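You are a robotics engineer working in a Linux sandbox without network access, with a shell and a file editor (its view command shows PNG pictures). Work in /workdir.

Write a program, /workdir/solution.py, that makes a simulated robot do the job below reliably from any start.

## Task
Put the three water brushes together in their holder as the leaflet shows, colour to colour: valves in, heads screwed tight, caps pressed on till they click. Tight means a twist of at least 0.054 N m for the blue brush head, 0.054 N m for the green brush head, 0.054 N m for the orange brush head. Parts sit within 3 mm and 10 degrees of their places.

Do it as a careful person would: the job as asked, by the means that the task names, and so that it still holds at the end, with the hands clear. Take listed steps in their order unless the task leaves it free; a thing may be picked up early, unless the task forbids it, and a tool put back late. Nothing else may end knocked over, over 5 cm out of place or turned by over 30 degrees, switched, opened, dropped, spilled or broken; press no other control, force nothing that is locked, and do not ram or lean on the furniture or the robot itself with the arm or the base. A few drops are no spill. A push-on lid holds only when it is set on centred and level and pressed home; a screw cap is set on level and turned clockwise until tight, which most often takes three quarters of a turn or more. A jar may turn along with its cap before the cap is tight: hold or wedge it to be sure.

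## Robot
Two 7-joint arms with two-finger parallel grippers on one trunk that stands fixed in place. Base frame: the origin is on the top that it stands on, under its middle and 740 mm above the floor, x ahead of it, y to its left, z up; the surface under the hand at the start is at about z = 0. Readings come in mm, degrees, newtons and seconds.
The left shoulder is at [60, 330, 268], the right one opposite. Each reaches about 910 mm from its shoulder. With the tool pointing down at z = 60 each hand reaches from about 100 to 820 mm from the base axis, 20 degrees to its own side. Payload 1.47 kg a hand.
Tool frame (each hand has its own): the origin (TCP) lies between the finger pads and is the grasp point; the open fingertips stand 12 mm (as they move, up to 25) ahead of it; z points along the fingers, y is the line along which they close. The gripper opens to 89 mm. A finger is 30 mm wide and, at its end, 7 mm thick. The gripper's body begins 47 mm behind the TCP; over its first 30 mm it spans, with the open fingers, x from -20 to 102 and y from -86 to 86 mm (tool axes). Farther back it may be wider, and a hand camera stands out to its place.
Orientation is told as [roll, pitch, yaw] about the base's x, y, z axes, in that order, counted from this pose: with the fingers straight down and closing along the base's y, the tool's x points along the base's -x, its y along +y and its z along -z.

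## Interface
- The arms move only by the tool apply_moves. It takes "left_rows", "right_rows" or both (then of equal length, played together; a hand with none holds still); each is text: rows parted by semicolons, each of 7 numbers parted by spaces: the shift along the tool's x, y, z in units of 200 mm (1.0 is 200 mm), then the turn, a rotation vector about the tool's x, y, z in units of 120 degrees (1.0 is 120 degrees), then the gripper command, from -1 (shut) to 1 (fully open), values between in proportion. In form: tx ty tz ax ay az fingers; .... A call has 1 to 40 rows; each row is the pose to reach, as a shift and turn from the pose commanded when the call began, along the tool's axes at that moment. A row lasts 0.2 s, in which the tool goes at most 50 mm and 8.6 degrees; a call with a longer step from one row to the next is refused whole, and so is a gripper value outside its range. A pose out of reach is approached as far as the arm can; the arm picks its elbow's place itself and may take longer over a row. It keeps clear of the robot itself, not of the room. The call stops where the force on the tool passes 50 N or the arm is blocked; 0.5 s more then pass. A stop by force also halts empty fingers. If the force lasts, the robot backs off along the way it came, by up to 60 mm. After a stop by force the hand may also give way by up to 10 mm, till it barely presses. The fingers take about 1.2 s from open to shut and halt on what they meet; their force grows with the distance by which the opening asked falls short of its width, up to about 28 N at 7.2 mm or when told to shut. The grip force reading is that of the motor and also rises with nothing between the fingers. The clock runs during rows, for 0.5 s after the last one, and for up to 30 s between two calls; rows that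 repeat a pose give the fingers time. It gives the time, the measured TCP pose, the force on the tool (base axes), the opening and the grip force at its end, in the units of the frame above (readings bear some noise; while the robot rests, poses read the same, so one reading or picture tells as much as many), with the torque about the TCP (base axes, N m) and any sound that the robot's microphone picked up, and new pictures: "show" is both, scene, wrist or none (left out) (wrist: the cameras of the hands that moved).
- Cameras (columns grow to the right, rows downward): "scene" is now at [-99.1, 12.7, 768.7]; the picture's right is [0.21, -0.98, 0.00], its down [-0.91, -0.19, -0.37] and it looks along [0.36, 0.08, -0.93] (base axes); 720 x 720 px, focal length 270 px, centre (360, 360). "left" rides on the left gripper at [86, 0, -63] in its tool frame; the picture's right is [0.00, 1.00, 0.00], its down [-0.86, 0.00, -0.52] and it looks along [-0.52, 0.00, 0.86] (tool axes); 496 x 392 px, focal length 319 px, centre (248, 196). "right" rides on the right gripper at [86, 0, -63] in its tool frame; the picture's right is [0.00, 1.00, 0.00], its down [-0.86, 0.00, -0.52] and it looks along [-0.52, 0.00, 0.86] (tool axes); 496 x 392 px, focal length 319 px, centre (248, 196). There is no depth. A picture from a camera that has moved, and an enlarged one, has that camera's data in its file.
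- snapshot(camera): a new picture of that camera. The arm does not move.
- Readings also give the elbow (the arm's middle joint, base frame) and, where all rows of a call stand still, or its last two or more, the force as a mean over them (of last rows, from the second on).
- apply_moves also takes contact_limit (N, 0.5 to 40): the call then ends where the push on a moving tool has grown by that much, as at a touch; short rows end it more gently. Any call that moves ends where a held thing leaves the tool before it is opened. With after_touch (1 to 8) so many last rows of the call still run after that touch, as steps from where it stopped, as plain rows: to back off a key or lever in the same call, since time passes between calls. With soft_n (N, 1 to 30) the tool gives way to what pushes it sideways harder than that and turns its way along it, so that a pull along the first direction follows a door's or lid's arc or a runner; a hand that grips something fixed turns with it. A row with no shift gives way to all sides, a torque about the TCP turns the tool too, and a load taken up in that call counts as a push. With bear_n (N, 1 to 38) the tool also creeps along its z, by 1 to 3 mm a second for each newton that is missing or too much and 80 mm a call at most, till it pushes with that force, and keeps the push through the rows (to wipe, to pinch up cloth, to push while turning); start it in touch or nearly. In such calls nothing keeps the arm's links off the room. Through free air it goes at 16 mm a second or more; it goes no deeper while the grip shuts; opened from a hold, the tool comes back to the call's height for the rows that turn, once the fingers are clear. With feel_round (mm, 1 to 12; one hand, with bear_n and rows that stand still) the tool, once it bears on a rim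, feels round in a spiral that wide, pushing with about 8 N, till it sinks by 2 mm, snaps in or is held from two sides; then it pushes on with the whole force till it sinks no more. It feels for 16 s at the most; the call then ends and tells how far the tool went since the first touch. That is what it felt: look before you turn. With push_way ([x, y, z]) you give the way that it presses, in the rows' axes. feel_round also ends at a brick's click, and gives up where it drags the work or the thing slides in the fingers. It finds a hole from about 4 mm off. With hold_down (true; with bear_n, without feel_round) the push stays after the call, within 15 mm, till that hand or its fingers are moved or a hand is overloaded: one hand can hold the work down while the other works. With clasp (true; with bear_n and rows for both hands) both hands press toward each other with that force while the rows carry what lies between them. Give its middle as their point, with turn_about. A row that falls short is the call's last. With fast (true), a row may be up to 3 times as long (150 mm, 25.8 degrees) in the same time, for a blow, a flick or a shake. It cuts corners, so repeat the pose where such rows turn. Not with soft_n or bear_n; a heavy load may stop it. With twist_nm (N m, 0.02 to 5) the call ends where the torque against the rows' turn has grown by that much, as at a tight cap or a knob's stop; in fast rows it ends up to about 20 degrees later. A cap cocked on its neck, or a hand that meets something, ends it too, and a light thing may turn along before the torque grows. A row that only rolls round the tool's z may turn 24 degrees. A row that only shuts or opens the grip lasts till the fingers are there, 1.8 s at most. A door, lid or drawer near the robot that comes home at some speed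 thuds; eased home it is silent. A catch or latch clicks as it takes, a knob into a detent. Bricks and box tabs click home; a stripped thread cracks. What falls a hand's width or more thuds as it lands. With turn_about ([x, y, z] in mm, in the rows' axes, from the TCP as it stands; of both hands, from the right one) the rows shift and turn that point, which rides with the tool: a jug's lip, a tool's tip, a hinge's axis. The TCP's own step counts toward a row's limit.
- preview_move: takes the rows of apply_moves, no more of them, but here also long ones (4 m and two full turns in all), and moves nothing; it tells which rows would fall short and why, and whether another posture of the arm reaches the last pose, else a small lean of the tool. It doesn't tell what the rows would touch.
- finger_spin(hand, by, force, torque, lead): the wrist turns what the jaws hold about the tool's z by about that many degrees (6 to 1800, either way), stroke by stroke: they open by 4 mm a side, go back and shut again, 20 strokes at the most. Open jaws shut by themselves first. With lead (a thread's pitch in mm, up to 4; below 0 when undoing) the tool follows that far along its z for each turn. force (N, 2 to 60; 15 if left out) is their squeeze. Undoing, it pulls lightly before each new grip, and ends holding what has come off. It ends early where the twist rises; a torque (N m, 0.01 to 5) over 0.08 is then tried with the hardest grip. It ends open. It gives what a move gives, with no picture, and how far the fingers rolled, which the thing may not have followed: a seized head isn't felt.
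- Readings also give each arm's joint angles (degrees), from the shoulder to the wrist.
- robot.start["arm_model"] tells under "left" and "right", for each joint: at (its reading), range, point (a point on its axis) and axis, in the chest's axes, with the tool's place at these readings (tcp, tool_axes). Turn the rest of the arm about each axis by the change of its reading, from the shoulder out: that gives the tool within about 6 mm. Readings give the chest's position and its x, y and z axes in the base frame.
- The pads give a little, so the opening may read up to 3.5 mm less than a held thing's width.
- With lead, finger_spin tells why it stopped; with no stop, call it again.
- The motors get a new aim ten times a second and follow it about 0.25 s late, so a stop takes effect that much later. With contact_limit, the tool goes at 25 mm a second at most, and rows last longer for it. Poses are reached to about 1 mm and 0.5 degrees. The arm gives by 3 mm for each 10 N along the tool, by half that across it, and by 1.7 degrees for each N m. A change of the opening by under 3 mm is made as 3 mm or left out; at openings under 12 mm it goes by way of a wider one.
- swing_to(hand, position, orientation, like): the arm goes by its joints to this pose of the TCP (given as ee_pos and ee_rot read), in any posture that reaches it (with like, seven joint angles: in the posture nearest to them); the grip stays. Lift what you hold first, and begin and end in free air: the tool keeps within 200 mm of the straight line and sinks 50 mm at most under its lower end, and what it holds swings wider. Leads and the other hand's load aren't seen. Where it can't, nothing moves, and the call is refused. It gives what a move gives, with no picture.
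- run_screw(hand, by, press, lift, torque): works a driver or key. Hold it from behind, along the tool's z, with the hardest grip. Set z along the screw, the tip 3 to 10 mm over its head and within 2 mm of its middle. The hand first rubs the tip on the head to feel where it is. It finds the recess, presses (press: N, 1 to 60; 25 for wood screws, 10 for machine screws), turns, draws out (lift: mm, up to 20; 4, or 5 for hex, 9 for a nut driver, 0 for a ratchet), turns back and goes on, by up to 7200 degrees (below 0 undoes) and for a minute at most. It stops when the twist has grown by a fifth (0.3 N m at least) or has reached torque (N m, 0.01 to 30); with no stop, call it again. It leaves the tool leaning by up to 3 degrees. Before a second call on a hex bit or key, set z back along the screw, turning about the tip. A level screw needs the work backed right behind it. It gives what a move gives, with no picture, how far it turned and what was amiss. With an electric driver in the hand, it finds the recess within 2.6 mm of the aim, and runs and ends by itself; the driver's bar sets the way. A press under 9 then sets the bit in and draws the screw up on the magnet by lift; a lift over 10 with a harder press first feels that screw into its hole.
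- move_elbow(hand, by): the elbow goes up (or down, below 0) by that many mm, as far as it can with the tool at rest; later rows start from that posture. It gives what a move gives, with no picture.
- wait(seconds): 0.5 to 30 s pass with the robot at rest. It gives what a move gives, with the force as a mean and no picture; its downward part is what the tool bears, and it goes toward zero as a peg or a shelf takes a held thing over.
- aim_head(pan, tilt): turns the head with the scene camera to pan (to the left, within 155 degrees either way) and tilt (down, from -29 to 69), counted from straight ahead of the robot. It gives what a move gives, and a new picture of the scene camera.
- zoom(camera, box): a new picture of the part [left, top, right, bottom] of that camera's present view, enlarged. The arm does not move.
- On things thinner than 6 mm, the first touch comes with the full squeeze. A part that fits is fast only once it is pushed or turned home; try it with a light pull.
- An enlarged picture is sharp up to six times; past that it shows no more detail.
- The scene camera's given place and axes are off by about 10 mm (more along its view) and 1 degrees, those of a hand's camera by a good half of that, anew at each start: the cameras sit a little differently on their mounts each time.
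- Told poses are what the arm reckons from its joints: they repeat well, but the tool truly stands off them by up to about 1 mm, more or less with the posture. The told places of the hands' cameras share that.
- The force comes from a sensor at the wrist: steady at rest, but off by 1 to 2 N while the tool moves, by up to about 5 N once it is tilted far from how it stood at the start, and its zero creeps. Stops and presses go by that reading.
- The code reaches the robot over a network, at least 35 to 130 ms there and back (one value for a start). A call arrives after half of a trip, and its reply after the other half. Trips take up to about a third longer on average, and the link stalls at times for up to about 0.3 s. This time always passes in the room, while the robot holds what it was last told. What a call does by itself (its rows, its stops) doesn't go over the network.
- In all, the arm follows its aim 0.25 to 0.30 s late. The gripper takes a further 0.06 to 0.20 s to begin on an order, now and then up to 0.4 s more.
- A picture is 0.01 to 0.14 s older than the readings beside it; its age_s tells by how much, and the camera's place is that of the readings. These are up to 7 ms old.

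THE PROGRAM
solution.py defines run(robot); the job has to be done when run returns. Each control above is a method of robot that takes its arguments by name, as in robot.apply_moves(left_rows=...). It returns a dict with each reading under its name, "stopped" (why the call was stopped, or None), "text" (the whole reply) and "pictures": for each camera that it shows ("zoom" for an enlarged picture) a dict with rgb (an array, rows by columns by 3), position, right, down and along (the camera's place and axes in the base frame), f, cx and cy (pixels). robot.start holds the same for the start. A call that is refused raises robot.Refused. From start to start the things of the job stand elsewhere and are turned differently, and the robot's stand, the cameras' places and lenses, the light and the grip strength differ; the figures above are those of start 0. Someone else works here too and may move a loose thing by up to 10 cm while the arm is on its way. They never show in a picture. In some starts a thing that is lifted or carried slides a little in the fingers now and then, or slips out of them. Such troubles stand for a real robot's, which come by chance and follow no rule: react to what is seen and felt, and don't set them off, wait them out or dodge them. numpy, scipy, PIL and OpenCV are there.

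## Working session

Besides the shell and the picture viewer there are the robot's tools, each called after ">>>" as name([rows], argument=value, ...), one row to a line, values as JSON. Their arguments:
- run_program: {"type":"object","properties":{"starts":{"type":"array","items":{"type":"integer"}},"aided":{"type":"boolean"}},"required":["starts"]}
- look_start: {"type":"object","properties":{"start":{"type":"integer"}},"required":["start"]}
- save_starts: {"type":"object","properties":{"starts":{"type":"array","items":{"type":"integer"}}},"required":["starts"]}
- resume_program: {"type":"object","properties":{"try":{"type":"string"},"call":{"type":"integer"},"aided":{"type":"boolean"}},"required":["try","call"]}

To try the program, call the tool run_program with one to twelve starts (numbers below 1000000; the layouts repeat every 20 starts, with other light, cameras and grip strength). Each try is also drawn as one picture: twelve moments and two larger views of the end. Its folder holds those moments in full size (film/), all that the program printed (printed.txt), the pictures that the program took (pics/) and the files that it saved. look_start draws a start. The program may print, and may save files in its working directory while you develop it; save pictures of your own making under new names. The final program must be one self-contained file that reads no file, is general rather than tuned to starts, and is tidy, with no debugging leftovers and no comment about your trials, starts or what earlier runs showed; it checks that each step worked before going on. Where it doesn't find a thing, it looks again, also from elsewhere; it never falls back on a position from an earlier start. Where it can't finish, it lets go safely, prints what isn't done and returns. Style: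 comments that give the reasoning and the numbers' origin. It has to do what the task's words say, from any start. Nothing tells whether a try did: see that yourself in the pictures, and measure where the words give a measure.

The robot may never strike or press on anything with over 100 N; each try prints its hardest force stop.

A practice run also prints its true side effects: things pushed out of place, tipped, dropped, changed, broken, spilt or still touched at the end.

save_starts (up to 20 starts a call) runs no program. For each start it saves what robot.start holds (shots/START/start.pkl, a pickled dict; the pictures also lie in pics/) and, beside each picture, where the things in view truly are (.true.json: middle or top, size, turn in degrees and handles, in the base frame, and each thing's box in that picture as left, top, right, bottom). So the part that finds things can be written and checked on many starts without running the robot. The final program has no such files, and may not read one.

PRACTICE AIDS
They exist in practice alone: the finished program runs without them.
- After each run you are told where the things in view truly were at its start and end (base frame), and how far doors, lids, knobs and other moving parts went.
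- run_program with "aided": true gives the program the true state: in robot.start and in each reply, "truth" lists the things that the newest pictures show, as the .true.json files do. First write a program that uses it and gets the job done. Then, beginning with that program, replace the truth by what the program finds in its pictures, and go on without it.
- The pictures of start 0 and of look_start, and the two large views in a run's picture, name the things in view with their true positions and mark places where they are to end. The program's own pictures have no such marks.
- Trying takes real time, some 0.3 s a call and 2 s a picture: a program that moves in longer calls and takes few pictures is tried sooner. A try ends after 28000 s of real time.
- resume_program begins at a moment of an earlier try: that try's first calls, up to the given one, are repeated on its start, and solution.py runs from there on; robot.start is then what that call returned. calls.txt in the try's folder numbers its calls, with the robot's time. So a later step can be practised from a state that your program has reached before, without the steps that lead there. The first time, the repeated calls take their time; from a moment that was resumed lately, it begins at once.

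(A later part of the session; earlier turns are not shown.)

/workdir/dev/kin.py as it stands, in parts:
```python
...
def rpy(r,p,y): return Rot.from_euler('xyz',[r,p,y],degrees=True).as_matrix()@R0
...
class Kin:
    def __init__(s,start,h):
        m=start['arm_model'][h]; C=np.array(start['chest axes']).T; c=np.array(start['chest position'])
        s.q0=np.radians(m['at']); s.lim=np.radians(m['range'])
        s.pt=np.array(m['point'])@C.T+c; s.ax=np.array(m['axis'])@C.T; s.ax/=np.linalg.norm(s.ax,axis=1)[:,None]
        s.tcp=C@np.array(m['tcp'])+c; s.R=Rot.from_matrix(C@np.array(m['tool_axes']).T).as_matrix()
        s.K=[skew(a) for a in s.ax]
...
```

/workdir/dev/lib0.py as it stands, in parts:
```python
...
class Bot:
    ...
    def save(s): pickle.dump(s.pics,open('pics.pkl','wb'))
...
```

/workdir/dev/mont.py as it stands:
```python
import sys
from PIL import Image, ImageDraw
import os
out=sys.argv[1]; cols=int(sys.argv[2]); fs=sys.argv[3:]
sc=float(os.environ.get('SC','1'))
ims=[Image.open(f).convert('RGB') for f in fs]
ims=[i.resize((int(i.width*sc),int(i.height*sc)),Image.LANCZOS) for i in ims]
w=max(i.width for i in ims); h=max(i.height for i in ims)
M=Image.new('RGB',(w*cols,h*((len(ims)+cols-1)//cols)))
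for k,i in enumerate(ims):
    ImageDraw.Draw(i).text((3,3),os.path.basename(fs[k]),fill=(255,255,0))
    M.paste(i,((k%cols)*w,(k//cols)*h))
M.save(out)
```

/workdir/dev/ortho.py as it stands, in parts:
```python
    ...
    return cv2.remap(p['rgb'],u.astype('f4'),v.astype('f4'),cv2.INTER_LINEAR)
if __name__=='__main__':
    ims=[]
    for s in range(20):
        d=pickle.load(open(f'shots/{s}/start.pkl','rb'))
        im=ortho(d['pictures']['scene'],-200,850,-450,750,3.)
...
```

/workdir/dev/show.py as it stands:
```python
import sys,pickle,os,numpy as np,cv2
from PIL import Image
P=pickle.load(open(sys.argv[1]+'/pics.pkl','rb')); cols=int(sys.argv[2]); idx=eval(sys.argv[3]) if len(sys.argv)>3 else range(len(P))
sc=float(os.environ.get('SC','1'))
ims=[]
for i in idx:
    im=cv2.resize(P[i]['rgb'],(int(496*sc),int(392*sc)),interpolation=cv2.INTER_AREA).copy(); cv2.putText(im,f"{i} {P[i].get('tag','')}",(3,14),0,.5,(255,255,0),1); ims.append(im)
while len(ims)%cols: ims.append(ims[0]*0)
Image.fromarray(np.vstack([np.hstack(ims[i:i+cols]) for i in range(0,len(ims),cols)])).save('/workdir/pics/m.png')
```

View /workdir/pics/m.png

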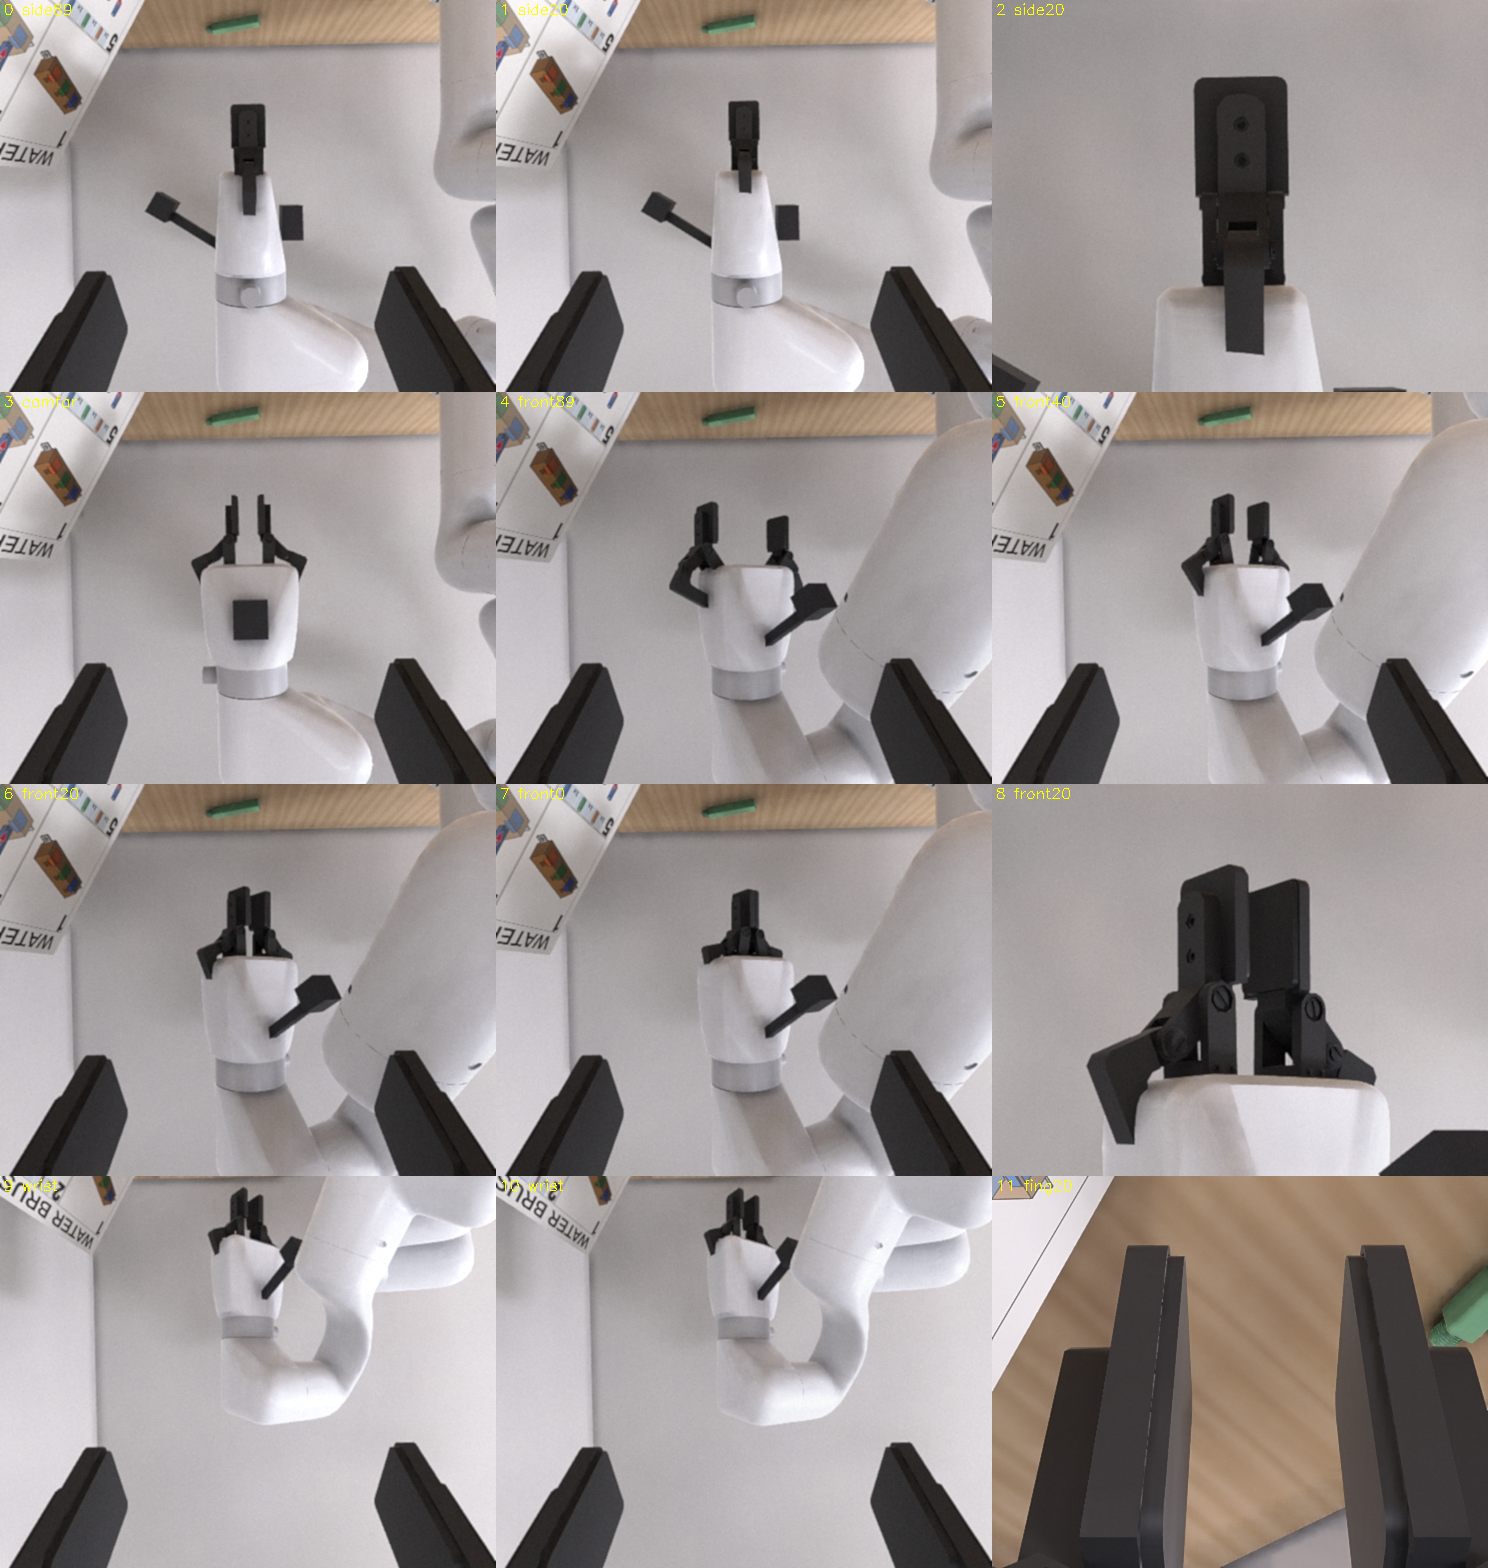

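```bash
cd /workdir; cat > /tmp/t.py <<'EOF'
import sys; sys.path.insert(0,'dev')
from kin import *
import pickle,cv2
from PIL import Image
P=pickle.load(open('runs/005_start17/pics.pkl','rb'))
def plane(p,o,a,b,ra,rb,s,grid):
    A,B=np.meshgrid(np.arange(ra[0],ra[1],1/s),np.arange(rb[0],rb[1],1/s))
    X=o+A[...,None]*a+B[...,None]*b-np.array(p['position']); d=X@np.array(p['along'])
    u=p['cx']+p['f']*(X@np.array(p['right']))/d-.5; v=p['cy']+p['f']*(X@np.array(p['down']))/d-.5
    im=cv2.remap(p['rgb'],u.astype('f4'),v.astype('f4'),cv2.INTER_CUBIC)
    im=(255*(im/255)**.6).astype('u1')
    for g in range(-400,400,grid):
        x=int((g-ra[0])*s); y=int((g-rb[0])*s)
        o2=im.copy(); cv2.line(o2,(x,0),(x,2000),(255,0,0),1); cv2.line(o2,(0,y),(2000,y),(255,0,0),1); im=cv2.addWeighted(im,.7,o2,.3,0)
        cv2.putText(im,str(g),(x,10),0,.35,(0,0,255)); cv2.putText(im,str(g),(0,y),0,.35,(0,0,255))
    return im
ims=[]
for i,ax in((1,0),(3,1)):
    p=P[i]; o=np.array(p['read']['left_ee_pos']); R=rpy(*p['read']['left_ee_rot'])
    ims.append(plane(p,o,R[:,ax],R[:,2],(-130,130),(-250,40),3,20))
Image.fromarray(np.hstack(ims)).save('pics/m2.png')
EOF
python3 /tmp/t.py; python3 dev/show.py runs/005_start17 3 "range(12,22)"
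```

```text
(no output)
```

View /workdir/pics/m2.png

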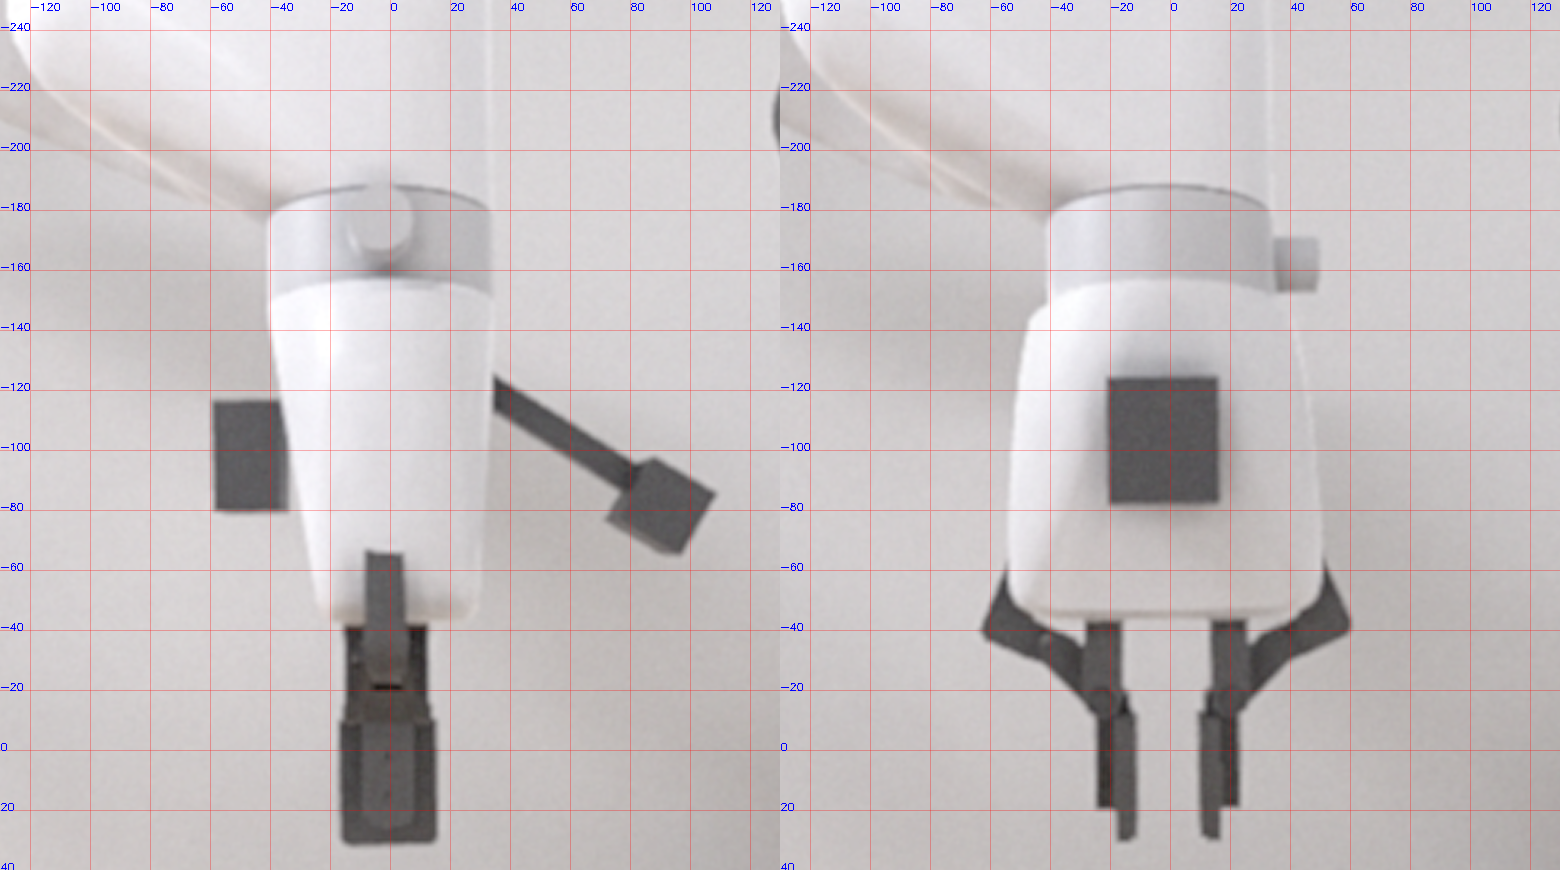

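View /workdir/pics/m.png

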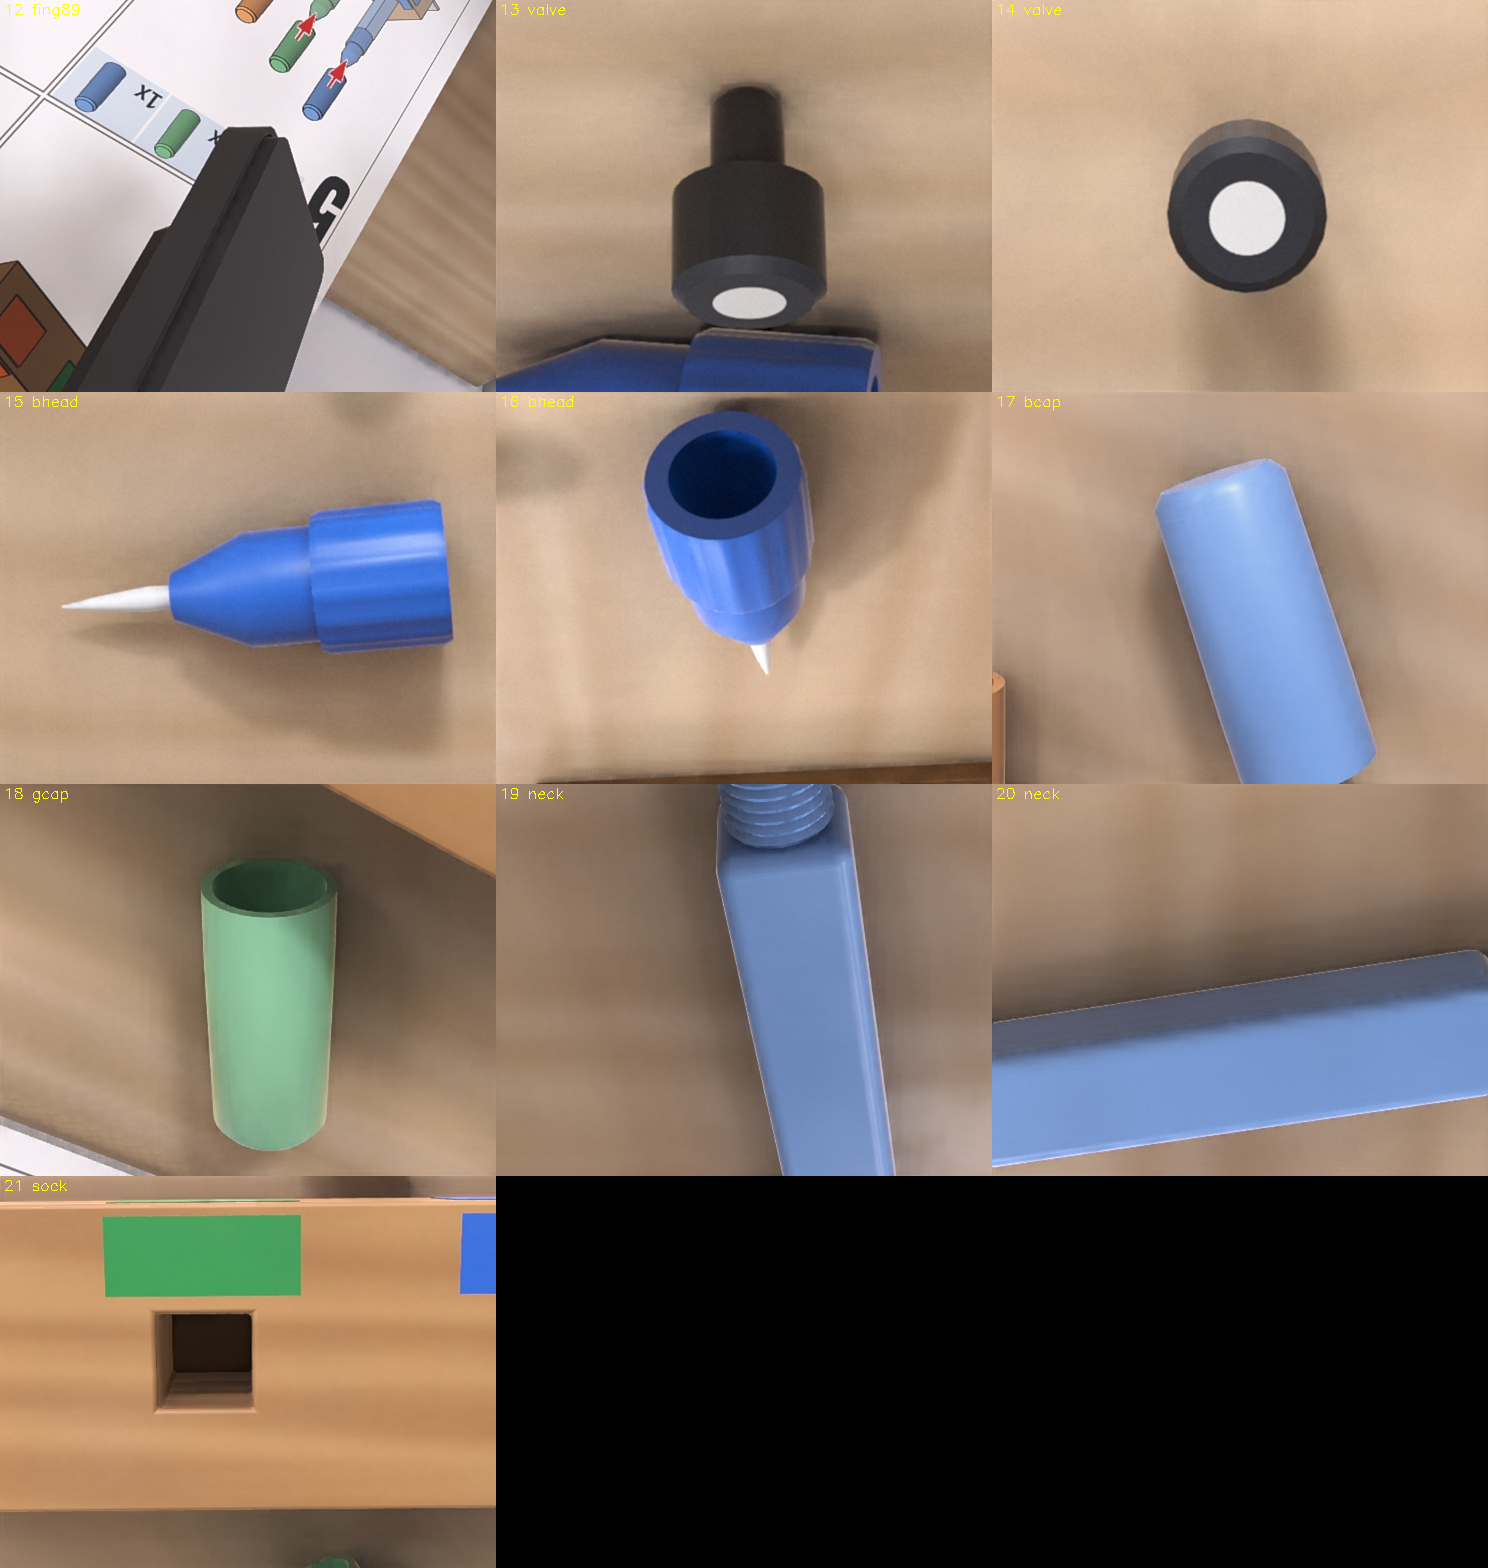

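```bash
cd /workdir
cat > /tmp/t.py <<'EOF'
import sys; sys.path.insert(0,'dev')
from kin import *
import pickle,cv2
from PIL import Image
exec(open('/tmp/plane.py').read())
P=pickle.load(open('runs/004_start17/pics.pkl','rb'))
ims=[plane(P[i],np.array([0,0,40.]),np.array([0,1,0]),np.array([1,0,0]),(30,260),(335,415),6,10) for i in (9,16,18)]
Image.fromarray(np.vstack(ims)).save('pics/m2.png')
EOF
cat > /tmp/plane.py <<'EOF'
def plane(p,o,a,b,ra,rb,s,grid):
    A,B=np.meshgrid(np.arange(ra[0],ra[1],1/s),np.arange(rb[0],rb[1],1/s))
    X=o+A[...,None]*a+B[...,None]*b-np.array(p['position']); d=X@np.array(p['along'])
    u=p['cx']+p['f']*(X@np.array(p['right']))/d-.5; v=p['cy']+p['f']*(X@np.array(p['down']))/d-.5
    im=cv2.remap(p['rgb'],u.astype('f4'),v.astype('f4'),cv2.INTER_CUBIC)
    for g in range(-600,600,grid):
        x=int((g-ra[0])*s); y=int((g-rb[0])*s)
        o2=im.copy(); cv2.line(o2,(x,0),(x,2000),(255,0,0),1); cv2.line(o2,(0,y),(2000,y),(255,0,0),1); im=cv2.addWeighted(im,.7,o2,.3,0)
        cv2.putText(im,str(g),(x,10),0,.35,(0,0,255)); cv2.putText(im,str(g),(0,y),0,.35,(0,0,255))
    return im
EOF
python3 /tmp/t.py
```

```text
(no output)
```

View /workdir/pics/m2.png

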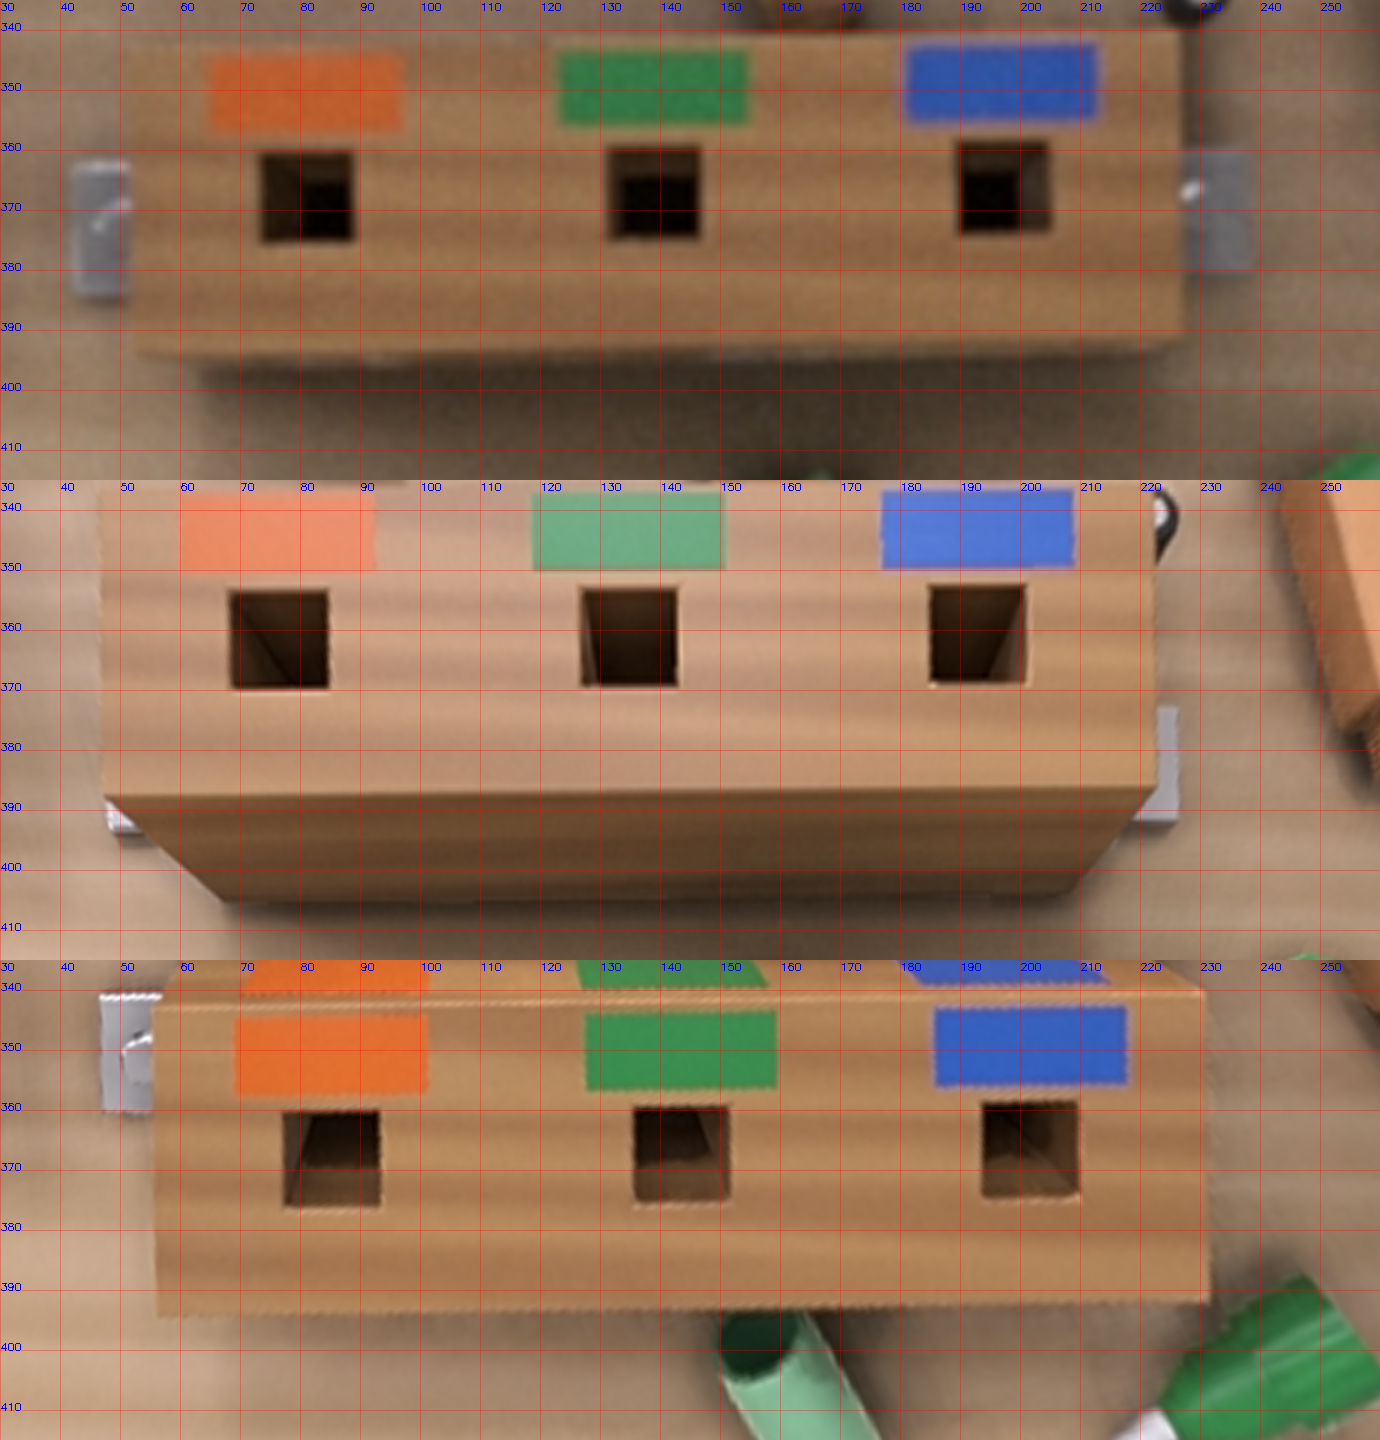

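```bash
cd /workdir; cat > dev/ba.py <<'EOF'
import sys; sys.path.insert(0,'dev')
from kin import *
import pickle,cv2
from scipy.ndimage import map_coordinates, gaussian_filter1d
from scipy.optimize import least_squares
np.set_printoptions(precision=3,suppress=True,linewidth=170)
def told(p): 
    M=np.array([p['right'],p['down'],p['along']]).T
    return np.array(p['position'],float),Rot.from_matrix(M).as_matrix()
def proj(p,X,c=np.zeros(6),fs=0,k1=0,pp=(0,0)):
    o,M=told(p); o=o+M@c[:3]; M=M@Rot.from_rotvec(c[3:6],degrees=True).as_matrix()
    d=(X-o)@M; n=d[:,:2]/d[:,2:]; n=n*(1+k1*(n**2).sum(1,keepdims=True))+np.array(pp)/319
    return n*p['f']*(1+fs)+[p['cx']-.5,p['cy']-.5]
def rect(cx,cy,hx,hy,z,n=6):
    t=np.linspace(-.7,.7,n); o=np.ones(n); P=[];D=[]
    for sx,sy in((1,0),(-1,0),(0,1),(0,-1)):
        P.append(np.c_[cx+hx*(sx*o if sx else t),cy+hy*(sy*o if sy else t),z*o]); D.append(np.c_[sx*o,sy*o,0*o])
    return np.vstack(P),np.vstack(D)
def holder(g):
    sp,pw,ph,po,so,fz,fh,fx=g; P=[];D=[];K=[]
    for k in(-1,0,1):
        a,b=rect(-po,k*sp,ph/2,pw/2,0); P+=[a];D+=[b];K+=[0]*len(a)
        a,b=rect(0,k*sp,so/2,so/2,0,4); P+=[a];D+=[b];K+=[1]*len(a)
        a,b=rect(-fz,k*sp,fh/2,pw/2,-fx); P+=[a[:,::-1]];D+=[b[:,::-1]];K+=[2]*len(a)
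    return np.vstack(P),np.vstack(D),np.array(K)
def place(P,h): return P@Rot.from_euler('z',h[3],degrees=True).as_matrix().T+h[:3]
def edges(p,u,n,L):
    s=np.arange(-L,L+.01,.25); Q=u[:,None]+n[:,None]*s[:,None]; im=p['rgb'].astype('f4')
    t=np.c_[-n[:,1],n[:,0]]
    pr=np.mean([np.stack([map_coordinates(im[...,c],[Q[...,1]+k*t[:,1:],Q[...,0]+k*t[:,:1]],order=1) for c in range(3)],-1) for k in(-1,0,1)],0)
    g=np.linalg.norm(gaussian_filter1d(pr,2.5,axis=1,order=1,mode='nearest'),axis=-1)
    i=np.clip(g.argmax(1),1,len(s)-2); r=np.arange(len(u)); a,b,c=g[r,i-1],g[r,i],g[r,i+1]
    off=s[i]+.25*np.clip(.5*(a-c)/(a-2*b+c-1e-9),-1,1)
    ok=(b>1)&(np.abs(off)<L-.5)&(u>4).all(1)&(u<[492,388]).all(1)
    return off,ok
def coarse(p,h):
    xs=np.arange(h[0]-60,h[0]+60,.5); ys=np.arange(h[1]-130,h[1]+130,.5); X,Y=np.meshgrid(xs,ys,indexing='ij')
    u=proj(p,np.c_[X.ravel(),Y.ravel(),np.full(X.size,h[2])]).reshape(*X.shape,2).astype('f4')
    im=np.log(cv2.remap(p['rgb'],u[...,0],u[...,1],1,borderMode=cv2.BORDER_REPLICATE).astype('f4')+10)
    B=np.clip(im[...,2]-im[...,0]+.2,0,.6); G=np.clip(im[...,1]-im[...,0]+.1,0,.3)*2-B*.5; V=-im.mean(-1)
    bx=lambda a,w,hh: cv2.blur(a,(int(w*2),int(hh*2)))
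    sh=lambda a,dx,dy: np.roll(a,(-int(dx*2),-int(dy*2)),(0,1))
    S=sh(bx(B,32,13),-17.5,58)+sh(bx(G,32,13),-17.5,0)+.3*sum(sh(bx(V,16,16),0,k*58) for k in(-1,0,1))
    S[:70]=-99;S[-70:]=-99;S[:,:200]=-99;S[:,-200:]=-99
    i,j=np.unravel_index(S.argmax(),S.shape); return np.array([xs[i],ys[j],h[2],h[3]])
G0=np.array([58,32,13,17.5,16,18,28,25.5])
def measure(p,h0):
    hh=coarse(p,h0); P,D,K=holder(G0); o,M=told(p)
    x=np.r_[hh[:3],0,0,hh[3]]
    f=lambda x,P: P@Rot.from_euler('xyz',x[3:],degrees=True).as_matrix().T+x[:3]
    for L in(6,4,3,2.5,2.5):
        u=proj(p,f(x,P)); 
        T=np.where((K==2)[:,None],np.cross(D,[1,0,0]),np.cross(D,[0,0,1])); t=proj(p,f(x,P+T*.1))-u; t/=np.linalg.norm(t,axis=1)[:,None]; n=np.c_[-t[:,1],t[:,0]]
        off,ok=edges(p,u,n,L); ok&=(K<2)|((o[0]<hh[0]-60)&(L<3))
        m=u+n*off[:,None]
        r=least_squares(lambda x:((proj(p,f(x,P))-m)*n).sum(1)[ok&(K<2)],x,loss='cauchy',f_scale=L/8); x=r.x
    return m,n,ok,x,r.fun
if __name__=='__main__':
    Ps=[p for p in pickle.load(open(sys.argv[1]+'/pics.pkl','rb')) if p['tag']=='hold']
    h0=np.array(eval(sys.argv[2]),float); Ms=[]
    for p in Ps:
        m,n,ok,x,r=measure(p,h0); Ms.append((m,n,ok)); print(p['hand'],x,ok.sum(),np.median(np.abs(r)))
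    for name,fr,pv in(('cam6',0,0),('cam6+f+k',1,0),('+perview',1,1)):
        def res(x,fit=True):
            P,D,K=holder(x[:8]); W=place(P,x[8:12]); out=[]
            for i,(p,(m,n,ok)) in enumerate(zip(Ps,Ms)):
                c=x[12:20] if p['hand']=='left' else x[20:28]; d=x[28+6*i:34+6*i]*pv
                cc=c[:6]+d
                out.append(((proj(p,W,cc,c[6]*fr/100,c[7]*fr/100)-m)*n).sum(1)[ok])
            if not fit: return out
            return np.concatenate(out+[x[28:]*np.tile([.3,.3,.3,2,2,2],len(Ps)),x[18:20]*.01,x[26:28]*.01])
        x=np.r_[G0,h0,np.zeros(16+6*len(Ps))]
        x=least_squares(res,x,loss='soft_l1',f_scale=.5,max_nfev=30).x
        x=least_squares(res,x,loss='cauchy',f_scale=.4,max_nfev=30).x
        print(name,'\ng',x[:8],'h',x[8:12],'\nL',x[12:20],'\nR',x[20:28],'\n',np.array([np.median(np.abs(r)) for r in res(x,False)]))
        if pv: print(x[28:].reshape(-1,6))
EOF
python3 dev/ba.py runs/004_start17 "[366,138,40,0]"
```

```text
right [365.461 139.202  40.128   0.187  -0.418   0.793] 120 0.1271722411809611
right [365.888 140.207  39.451  -0.219  -1.458   1.031] 120 0.12420733083225452
right [364.852 140.513  39.877  -0.935   2.002   0.641] 192 0.12341977226529569
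right [365.817 140.477  39.739  -0.178   1.588   0.79 ] 120 0.10943337361016703
right [366.948 139.187  41.241  -0.554  -5.328   0.9  ] 120 0.18703143837339364
right [364.251 139.974  39.795  -0.989   1.573   0.708] 192 0.12527558343215292
left [361.655 134.917  40.683  -0.364   0.471   0.612] 120 0.12983004623125854
left [366.232 132.533  39.478  -0.61   -0.02    0.691] 120 0.11408417834720466
left [367.048 143.472  40.592  -0.36    1.547   0.568] 192 0.11035591995395617
left [359.18  139.431  39.719  -0.501  -0.681   0.502] 120 0.13914810274636016
left [370.26  137.14   40.439  -0.218   0.837   0.669] 120 0.0816457418312713
left [360.776 133.496  40.143  -1.039  -1.887   0.553] 120 0.14824900201751856
left [362.659 143.281  40.805  -0.436   1.637   0.679] 192 0.09800043062443924
cam6 
g [58.727 32.386 13.157 17.668 16.258 16.121 25.659 26.705] h [364.692 138.556  38.794  -0.313] 
L [-1.701 -4.456 -2.848 -0.042 -0.575  0.892  0.    -0.   ] 
R [-1.777 -5.164 -4.614 -1.212  0.29   1.141  0.     0.   ] 
 [0.724 0.342 0.429 1.039 0.364 0.413 0.296 0.372 0.212 0.37  0.156 0.244 0.476]
cam6+f+k 
g [58.178 32.012 13.007 17.499 16.09  15.831 25.058 26.433] h [364.816 138.672  37.871  -0.286] 
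L [-1.589 -5.164 -2.508 -0.145 -0.593  0.861  0.905  3.291] 
R [ -2.877  -6.605 -11.147  -1.45    0.556   1.094   4.011   6.813] 
 [0.617 0.307 0.513 1.303 0.285 0.508 0.241 0.392 0.193 0.37  0.185 0.225 0.38 ]
+perview 
g [57.99  31.79  12.855 17.296 15.921 16.743 24.744 25.732] h [365.127 139.476  37.857  -0.105] 
L [-2.284 -6.089 -0.703 -0.392 -0.471  0.55   0.494  3.753] 
R [-0.184 -3.417  0.002 -0.854 -0.101  0.906  0.793  3.816] 
 [0.111 0.145 0.124 0.105 0.201 0.155 0.129 0.081 0.098 0.1   0.093 0.119 0.147]
[[ 0.229  1.75  -0.267  0.694  0.046 -0.045]
 [ 0.638  0.419  0.602  0.106 -0.023 -0.021]
 [-0.487 -0.914 -0.531 -0.064 -0.024  0.078]
 [-0.5    0.299  1.136  0.042  0.057  0.305]
 [ 0.309 -0.052 -0.302 -0.021  0.032 -0.023]
 [-0.17  -1.82  -0.158 -0.165 -0.102 -0.088]
 [-0.72   4.616 -0.937  1.317  0.048 -0.1  ]
 [-0.107 -0.407 -0.342  0.218  0.058 -0.001]
 [ 0.537  0.284 -0.008 -0.084  0.095  0.13 ]
 [-0.273  0.457 -0.039 -0.043 -0.051 -0.002]
 [ 0.75  -0.291  0.274  0.025  0.038  0.266]
 [-0.466 -0.468  0.292  0.061 -0.111 -0.048]
 [ 0.329  0.031  0.523 -0.255 -0.1   -0.065]]
```

```bash
cd /workdir; cat > /tmp/t.py <<'EOF'
import sys; sys.path.insert(0,'dev')
from ba import *
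from PIL import Image
Ps=[p for p in pickle.load(open('runs/004_start17/pics.pkl','rb')) if p['tag']=='hold']
h0=np.array([366,138,40,0.]); Ms=[]
P,D,K=holder(G0)
for p in Ps:
    m,n,ok,x,r=measure(p,h0); Ms.append((m,n,ok&(K<2)))
for name,fr,pv in(('cam6',0,0),('cam6+f+k',1,0),('+perview',1,1)):
    def res(x,fit=True):
        P,D,K=holder(x[:8]); W=place(P,x[8:12]); out=[]
        for i,(p,(m,n,ok)) in enumerate(zip(Ps,Ms)):
            c=x[12:22] if p['hand']=='left' else x[22:32]; d=x[32+6*i:38+6*i]*pv
            cc=c[:6]+d
            out.append(((proj(p,W,cc,c[6]*fr/100,c[7]*fr/100,c[8:10]*fr)-m)*n).sum(1)[ok])
        if not fit: return out
        return np.concatenate(out+[x[32:]*np.tile([.3,.3,.3,2,2,2],len(Ps)),x[18:22]*.01,x[28:32]*.01,(x[5:8]-G0[5:])])
    x=np.r_[G0,h0,np.zeros(20+6*len(Ps)*1)]
    if not pv: x=x[:32]; res0=res; res=lambda x,fit=True:res0(np.r_[x,np.zeros(6*len(Ps))],fit)
    x=least_squares(res,x,method='lm').x
    r=least_squares(res,x,loss='cauchy',f_scale=.4,max_nfev=60,x_scale='jac'); x=r.x
    print(name,r.cost,r.nfev,'\ng',x[:8],'h',x[8:12],'\nL',x[12:22],'\nR',x[22:32],'\n',np.array([np.median(np.abs(r)) for r in res(x,False)]))
    if pv: print(x[32:].reshape(-1,6))
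EOF
python3 /tmp/t.py
```

```text
cam6 125.51303153533519 20 
g [58.641 32.274 13.115 17.649 16.228 18.    28.    25.5  ] h [364.629 138.571  38.692  -0.669] 
L [-1.696 -4.515 -2.359 -0.052 -0.573  1.203  0.     0.    -0.    -0.   ] 
R [-1.376 -5.214 -4.433 -1.219  0.229  1.462  0.     0.     0.     0.   ] 
 [0.836 0.399 0.296 0.89  0.37  0.445 0.342 0.382 0.206 0.356 0.127 0.204 0.371]
cam6+f+k 112.4444865217421 19 
g [62.817 34.475 14.027 18.903 17.363 18.    28.    25.5  ] h [363.996 137.975  38.797  -1.001] 
L [ -1.597  -5.829  -4.307   1.7    -0.751   1.588  -6.533   4.989  -0.734 -10.744] 
R [ -1.241  -6.212  -6.97    1.993  -0.833   1.857  -6.441   6.848  -6.602 -19.169] 
 [0.494 0.294 0.37  0.936 0.3   0.315 0.211 0.289 0.243 0.381 0.156 0.203 0.329]
+perview 26.12690269724623 10 
g [58.224 31.902 12.902 17.36  15.984 18.    28.    25.5  ] h [365.06  139.434  37.587   0.219] 
L [-3.203 -7.409 -0.826 -0.252 -0.329  0.231  0.334  3.692 -0.309 -2.231] 
R [-1.03  -4.188  1.651 -0.467  0.013  0.603 -0.182  3.719 -0.59  -2.98 ] 
 [0.107 0.138 0.136 0.105 0.203 0.127 0.129 0.085 0.082 0.1   0.087 0.111 0.101]
[[ 0.186  2.475 -0.654  0.852  0.071 -0.015]
 [ 0.415  0.347  0.888  0.077 -0.027 -0.019]
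 [-0.568 -0.776 -0.642 -0.034  0.031  0.082]
 [-0.405  0.39   0.976  0.044  0.035  0.378]
 [ 0.091 -0.019 -0.016 -0.023 -0.001 -0.038]
 [ 0.204 -1.758 -0.19  -0.162 -0.181 -0.103]
 [-0.606  5.731 -1.149  1.538  0.063 -0.057]
 [-0.215 -0.377 -0.235  0.208  0.054 -0.004]
 [ 0.326  0.446 -0.024 -0.084  0.216  0.134]
 [-0.23   0.388 -0.109 -0.061 -0.072  0.026]
 [ 0.897 -0.02   0.481  0.028  0.032  0.387]
 [-0.519 -0.511 -0.055  0.062 -0.148 -0.051]
 [ 0.535 -0.246  1.052 -0.378 -0.098 -0.147]]
```

```bash
cd /workdir; cat > /tmp/t.py <<'EOF'
import sys; sys.path.insert(0,'dev')
from ba import *
def lines(rgb,name):
    g=cv2.cvtColor(rgb,cv2.COLOR_RGB2GRAY)
    e=cv2.Canny(cv2.GaussianBlur(g,(0,0),1),30,60)
    L=cv2.HoughLinesP(e,1,np.pi/720,100,minLineLength=200,maxLineGap=4)
    out=[]
    if L is None: return out
    for a in L.reshape(-1,4):
        a=a.astype(float); t=np.linspace(.02,.98,100)[:,None]; u=a[:2]*(1-t)+a[2:]*t; d=(a[2:]-a[:2]); ln=np.linalg.norm(d); d/=ln; n=np.array([-d[1],d[0]])
        off,ok=edges({'rgb':rgb},u,np.tile(n,(100,1)),2.5)
        if ok.sum()<90: continue
        s=(t[:,0]-.5)*ln; c=np.polyfit(s[ok],off[ok],2); rms=np.std(off[ok]-np.polyval(c,s[ok]))
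        dist=(u[50]-[247.5,195.5])@n
        if rms<.13 and abs(dist)>70: out.append(round(100*c[0]*319**2/dist,2))
    return out
for s in range(20):
    d=pickle.load(open(f'shots/{s}/start.pkl','rb'))
    print(s,'L',lines(d['pictures']['left']['rgb'],0),'R',lines(d['pictures']['right']['rgb'],0))
P=pickle.load(open('runs/004_start17/pics.pkl','rb'))
for p in P: print(p['hand'],lines(p['rgb'],0),end='; ')
EOF
python3 /tmp/t.py | sed 's/np.float64//g'
```

```text
0 L [(-0.04), (-1.25)] R [(-0.15)]
1 L [] R []
2 L [] R []
3 L [] R [(-0.32)]
4 L [] R []
5 L [] R []
6 L [] R []
7 L [(-0.18), (0.23)] R []
8 L [] R [(-0.18)]
9 L [] R [(-0.2)]
10 L [] R []
11 L [] R []
12 L [] R []
13 L [(0.04)] R [(0.49), (-0.48)]
14 L [] R []
15 L [] R []
16 L [] R []
17 L [(0.76)] R [(-0.19)]
18 L [] R []
19 L [(-0.49)] R []
right [(-0.28)]; right []; right [(-0.35)]; right [(-0.56), (-0.32), (0.12)]; right []; right []; right [(-0.02)]; right []; right []; right [(0.07)]; right [(-0.08)]; left []; left []; left []; left []; left []; left []; left [(-0.08)]; left [(0.25)]; left [(0.04)]; left [(-0.07), (0.02)]; left []; left [(0.19)]; 
```

```bash
cd /workdir; cat > dev/fing.py <<'EOF'
import sys; sys.path.insert(0,'dev')
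from ba import *
CAMP=np.array([86,0,-63.]); ang=np.arcsin(.5171); CAMR=np.array([[0,1,0],[-np.cos(ang),0,-np.sin(ang)],[-np.sin(ang),0,np.cos(ang)]]).T
def tip(w): return 12-42.04+np.sqrt(55**2-(w/2-8.95)**2)
def fmodel(w,a):
    P=[];T=[];K=[]
    for s in(-1,1):
        y=w/2; t=tip(w)
        for k,(A,B,n) in enumerate((((10,y+a[5],t-a[0]),(-10,y+a[5],t-a[0]),12),((-a[1],y+a[5],t-6),(-a[1],y+a[5],t-22),12),((a[3],y+a[2],t-17),(a[3],y+a[2],t-5),12),((a[3]-1,y+6,t-a[4]),(a[3]-1,y+3,t-a[4]),3))):
            A=np.array(A)*[1,s,1];B=np.array(B)*[1,s,1]
            P.append(np.linspace(A,B,n)); T.append(np.tile((B-A)*s/np.linalg.norm(B-A),(n,1))); K+=[k]*n
    return np.vstack(P),np.vstack(T),np.array(K)
def tproj(X,c,fs=0):
    o=CAMP+CAMR@c[:3]; M=CAMR@Rot.from_rotvec(c[3:6],degrees=True).as_matrix(); d=(X-o)@M
    return d[:,:2]/d[:,2:]*318.9*(1+fs)+[247.5,195.5]
A0=np.array([1,14.5,7,15.5,1,0.])
def fmeasure(rgb,w,a,c=None):
    P,T,K=fmodel(w,a); g=rgb.astype('f4').mean(-1)
    first=c is None
    if first: c=np.zeros(6)
    for L in((40,30,15,8,4,3) if first else (3,3)):
        u=tproj(P,c); t=tproj(P+T*.1,c)-u; t/=np.linalg.norm(t,axis=1)[:,None]; n=np.c_[t[:,1],-t[:,0]]*-1
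        s=np.arange(-L-2,L+2.01,.25); Q=u[:,None]+n[:,None]*s[:,None]
        pr=map_coordinates(g,[Q[...,1],Q[...,0]],order=1,mode='nearest')
        if L>5: pr=np.clip(pr,55,110)
        d=gaussian_filter1d(pr,2.5,axis=1,order=1,mode='nearest')
        i=np.clip(d.argmax(1),1,len(s)-2); r=np.arange(len(u)); x,y,z=d[r,i-1],d[r,i],d[r,i+1]
        off=s[i]+.25*np.clip(.5*(x-z)/(x-2*y+z-1e-9),-1,1); m=u+n*off[:,None]; ok=(y>1.5)&(m[:,1]<389)
        r=least_squares(lambda c:np.r_[((tproj(P,c)-m)*n).sum(1)[ok],c*np.array([.1,.1,.1,1,1,1])*L/30],c,loss='soft_l1',f_scale=L/10); c=r.x
    return m,n,ok,c
if __name__=='__main__':
    D=[]
    for s in range(20):
        d=pickle.load(open(f'shots/{s}/start.pkl','rb'))
        for h in('left','right'): D.append((d['pictures'][h]['rgb'],88.8))
    a=A0; C=[None]*40
    for it in range(3):
        Ms=[fmeasure(im,w,a,c) for (im,w),c in zip(D,C)]
        def res(x,fit=True):
            P,T,K=fmodel(88.8,x[:6]); out=[((tproj(P,x[6+6*i:12+6*i])-m)*n).sum(1)[ok] for i,(m,n,ok,c) in enumerate(Ms)]
            return np.concatenate(out+[x[6:]*np.tile([.03,.03,.03,.3,.3,.3],40),(x[:6]-A0)*.3]) if fit else out
        x=least_squares(res,np.r_[a,np.ravel([m[3] for m in Ms])],loss='soft_l1',f_scale=.3,max_nfev=15,x_scale='jac').x
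        a=x[:6]; C=x[6:].reshape(-1,6); print(a)
    print(np.c_[C,[np.median(np.abs(r)) for r in res(x,False)],[m[2].sum() for m in Ms]][:16]); print(C.mean(0),C.std(0)); print(C[34:36])
    from PIL import Image
    ims=[]
    for i in(0,7):
        im=cv2.resize(D[i][0][240:],None,fx=3,fy=3,interpolation=cv2.INTER_CUBIC); P,T,K=fmodel(88.8,a)
        for u in tproj(P,C[i]): cv2.circle(im,(int((u[0]+.5)*3),int((u[1]-239.5)*3)),2,(255,0,0),-1)
        ims.append(im)
    Image.fromarray(np.vstack(ims)).save('pics/m.png')
EOF
time python3 dev/fing.py
```

```text
[ 0.426 14.804  6.485 16.117  1.048 -0.012]
[ 0.604 14.757  6.447 16.167  1.237 -0.033]
[ 0.559 14.826  6.46  16.104  1.19  -0.022]
[[ -1.239  -0.875  13.684  -0.07   -0.19   -0.133   0.079  66.   ]
 [ -3.582   0.449   2.541   0.8    -0.173   0.151   0.063  74.   ]
 [ -2.169   1.669   3.153   0.477  -0.145   0.148   0.117  76.   ]
 [ -1.682   7.099 -13.312   0.607  -0.668   0.603   0.079  78.   ]
 [ -1.813   5.496  13.348  -0.137  -0.082   0.164   0.123  74.   ]
 [ -0.571   0.914  -3.238  -0.484   0.063  -0.414   0.138  78.   ]
 [  1.935  -0.006  -3.078   0.31   -0.293  -0.151   0.097  78.   ]
 [  7.472   0.988  -4.121   0.453  -0.35   -0.811   0.198  77.   ]
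 [ -5.064  -6.32   -2.258   0.093   0.46   -0.163   0.082  70.   ]
 [ -3.398   0.186  -6.977  -0.102  -0.345   0.366   0.069  78.   ]
 [ -1.135  -4.684  -8.459   0.033   0.996  -0.172   0.164  78.   ]
 [ -2.163  -6.367  -0.533   0.091   0.182   0.289   0.081  69.   ]
 [ -2.522  -1.514  -0.374   0.159  -0.107   0.097   0.171  76.   ]
 [  7.071   5.803   7.071  -0.14    0.127   0.143   0.08   75.   ]
 [ -2.185  -0.674   5.323   0.795   0.027   0.148   0.083  70.   ]
 [ -1.312   1.936  -9.186  -0.472   0.827  -0.207   0.118  78.   ]]
[-0.167  0.969  0.335  0.112 -0.085  0.037] [3.474 3.638 7.063 0.395 0.412 0.388]
[[-2.229 -4.673  0.878 -0.149 -0.429  0.211]
 [ 0.095 -0.619  0.263 -0.18  -0.203  0.896]]
real	0m29.676s
user	0m23.570s
sys	0m0.639s
```

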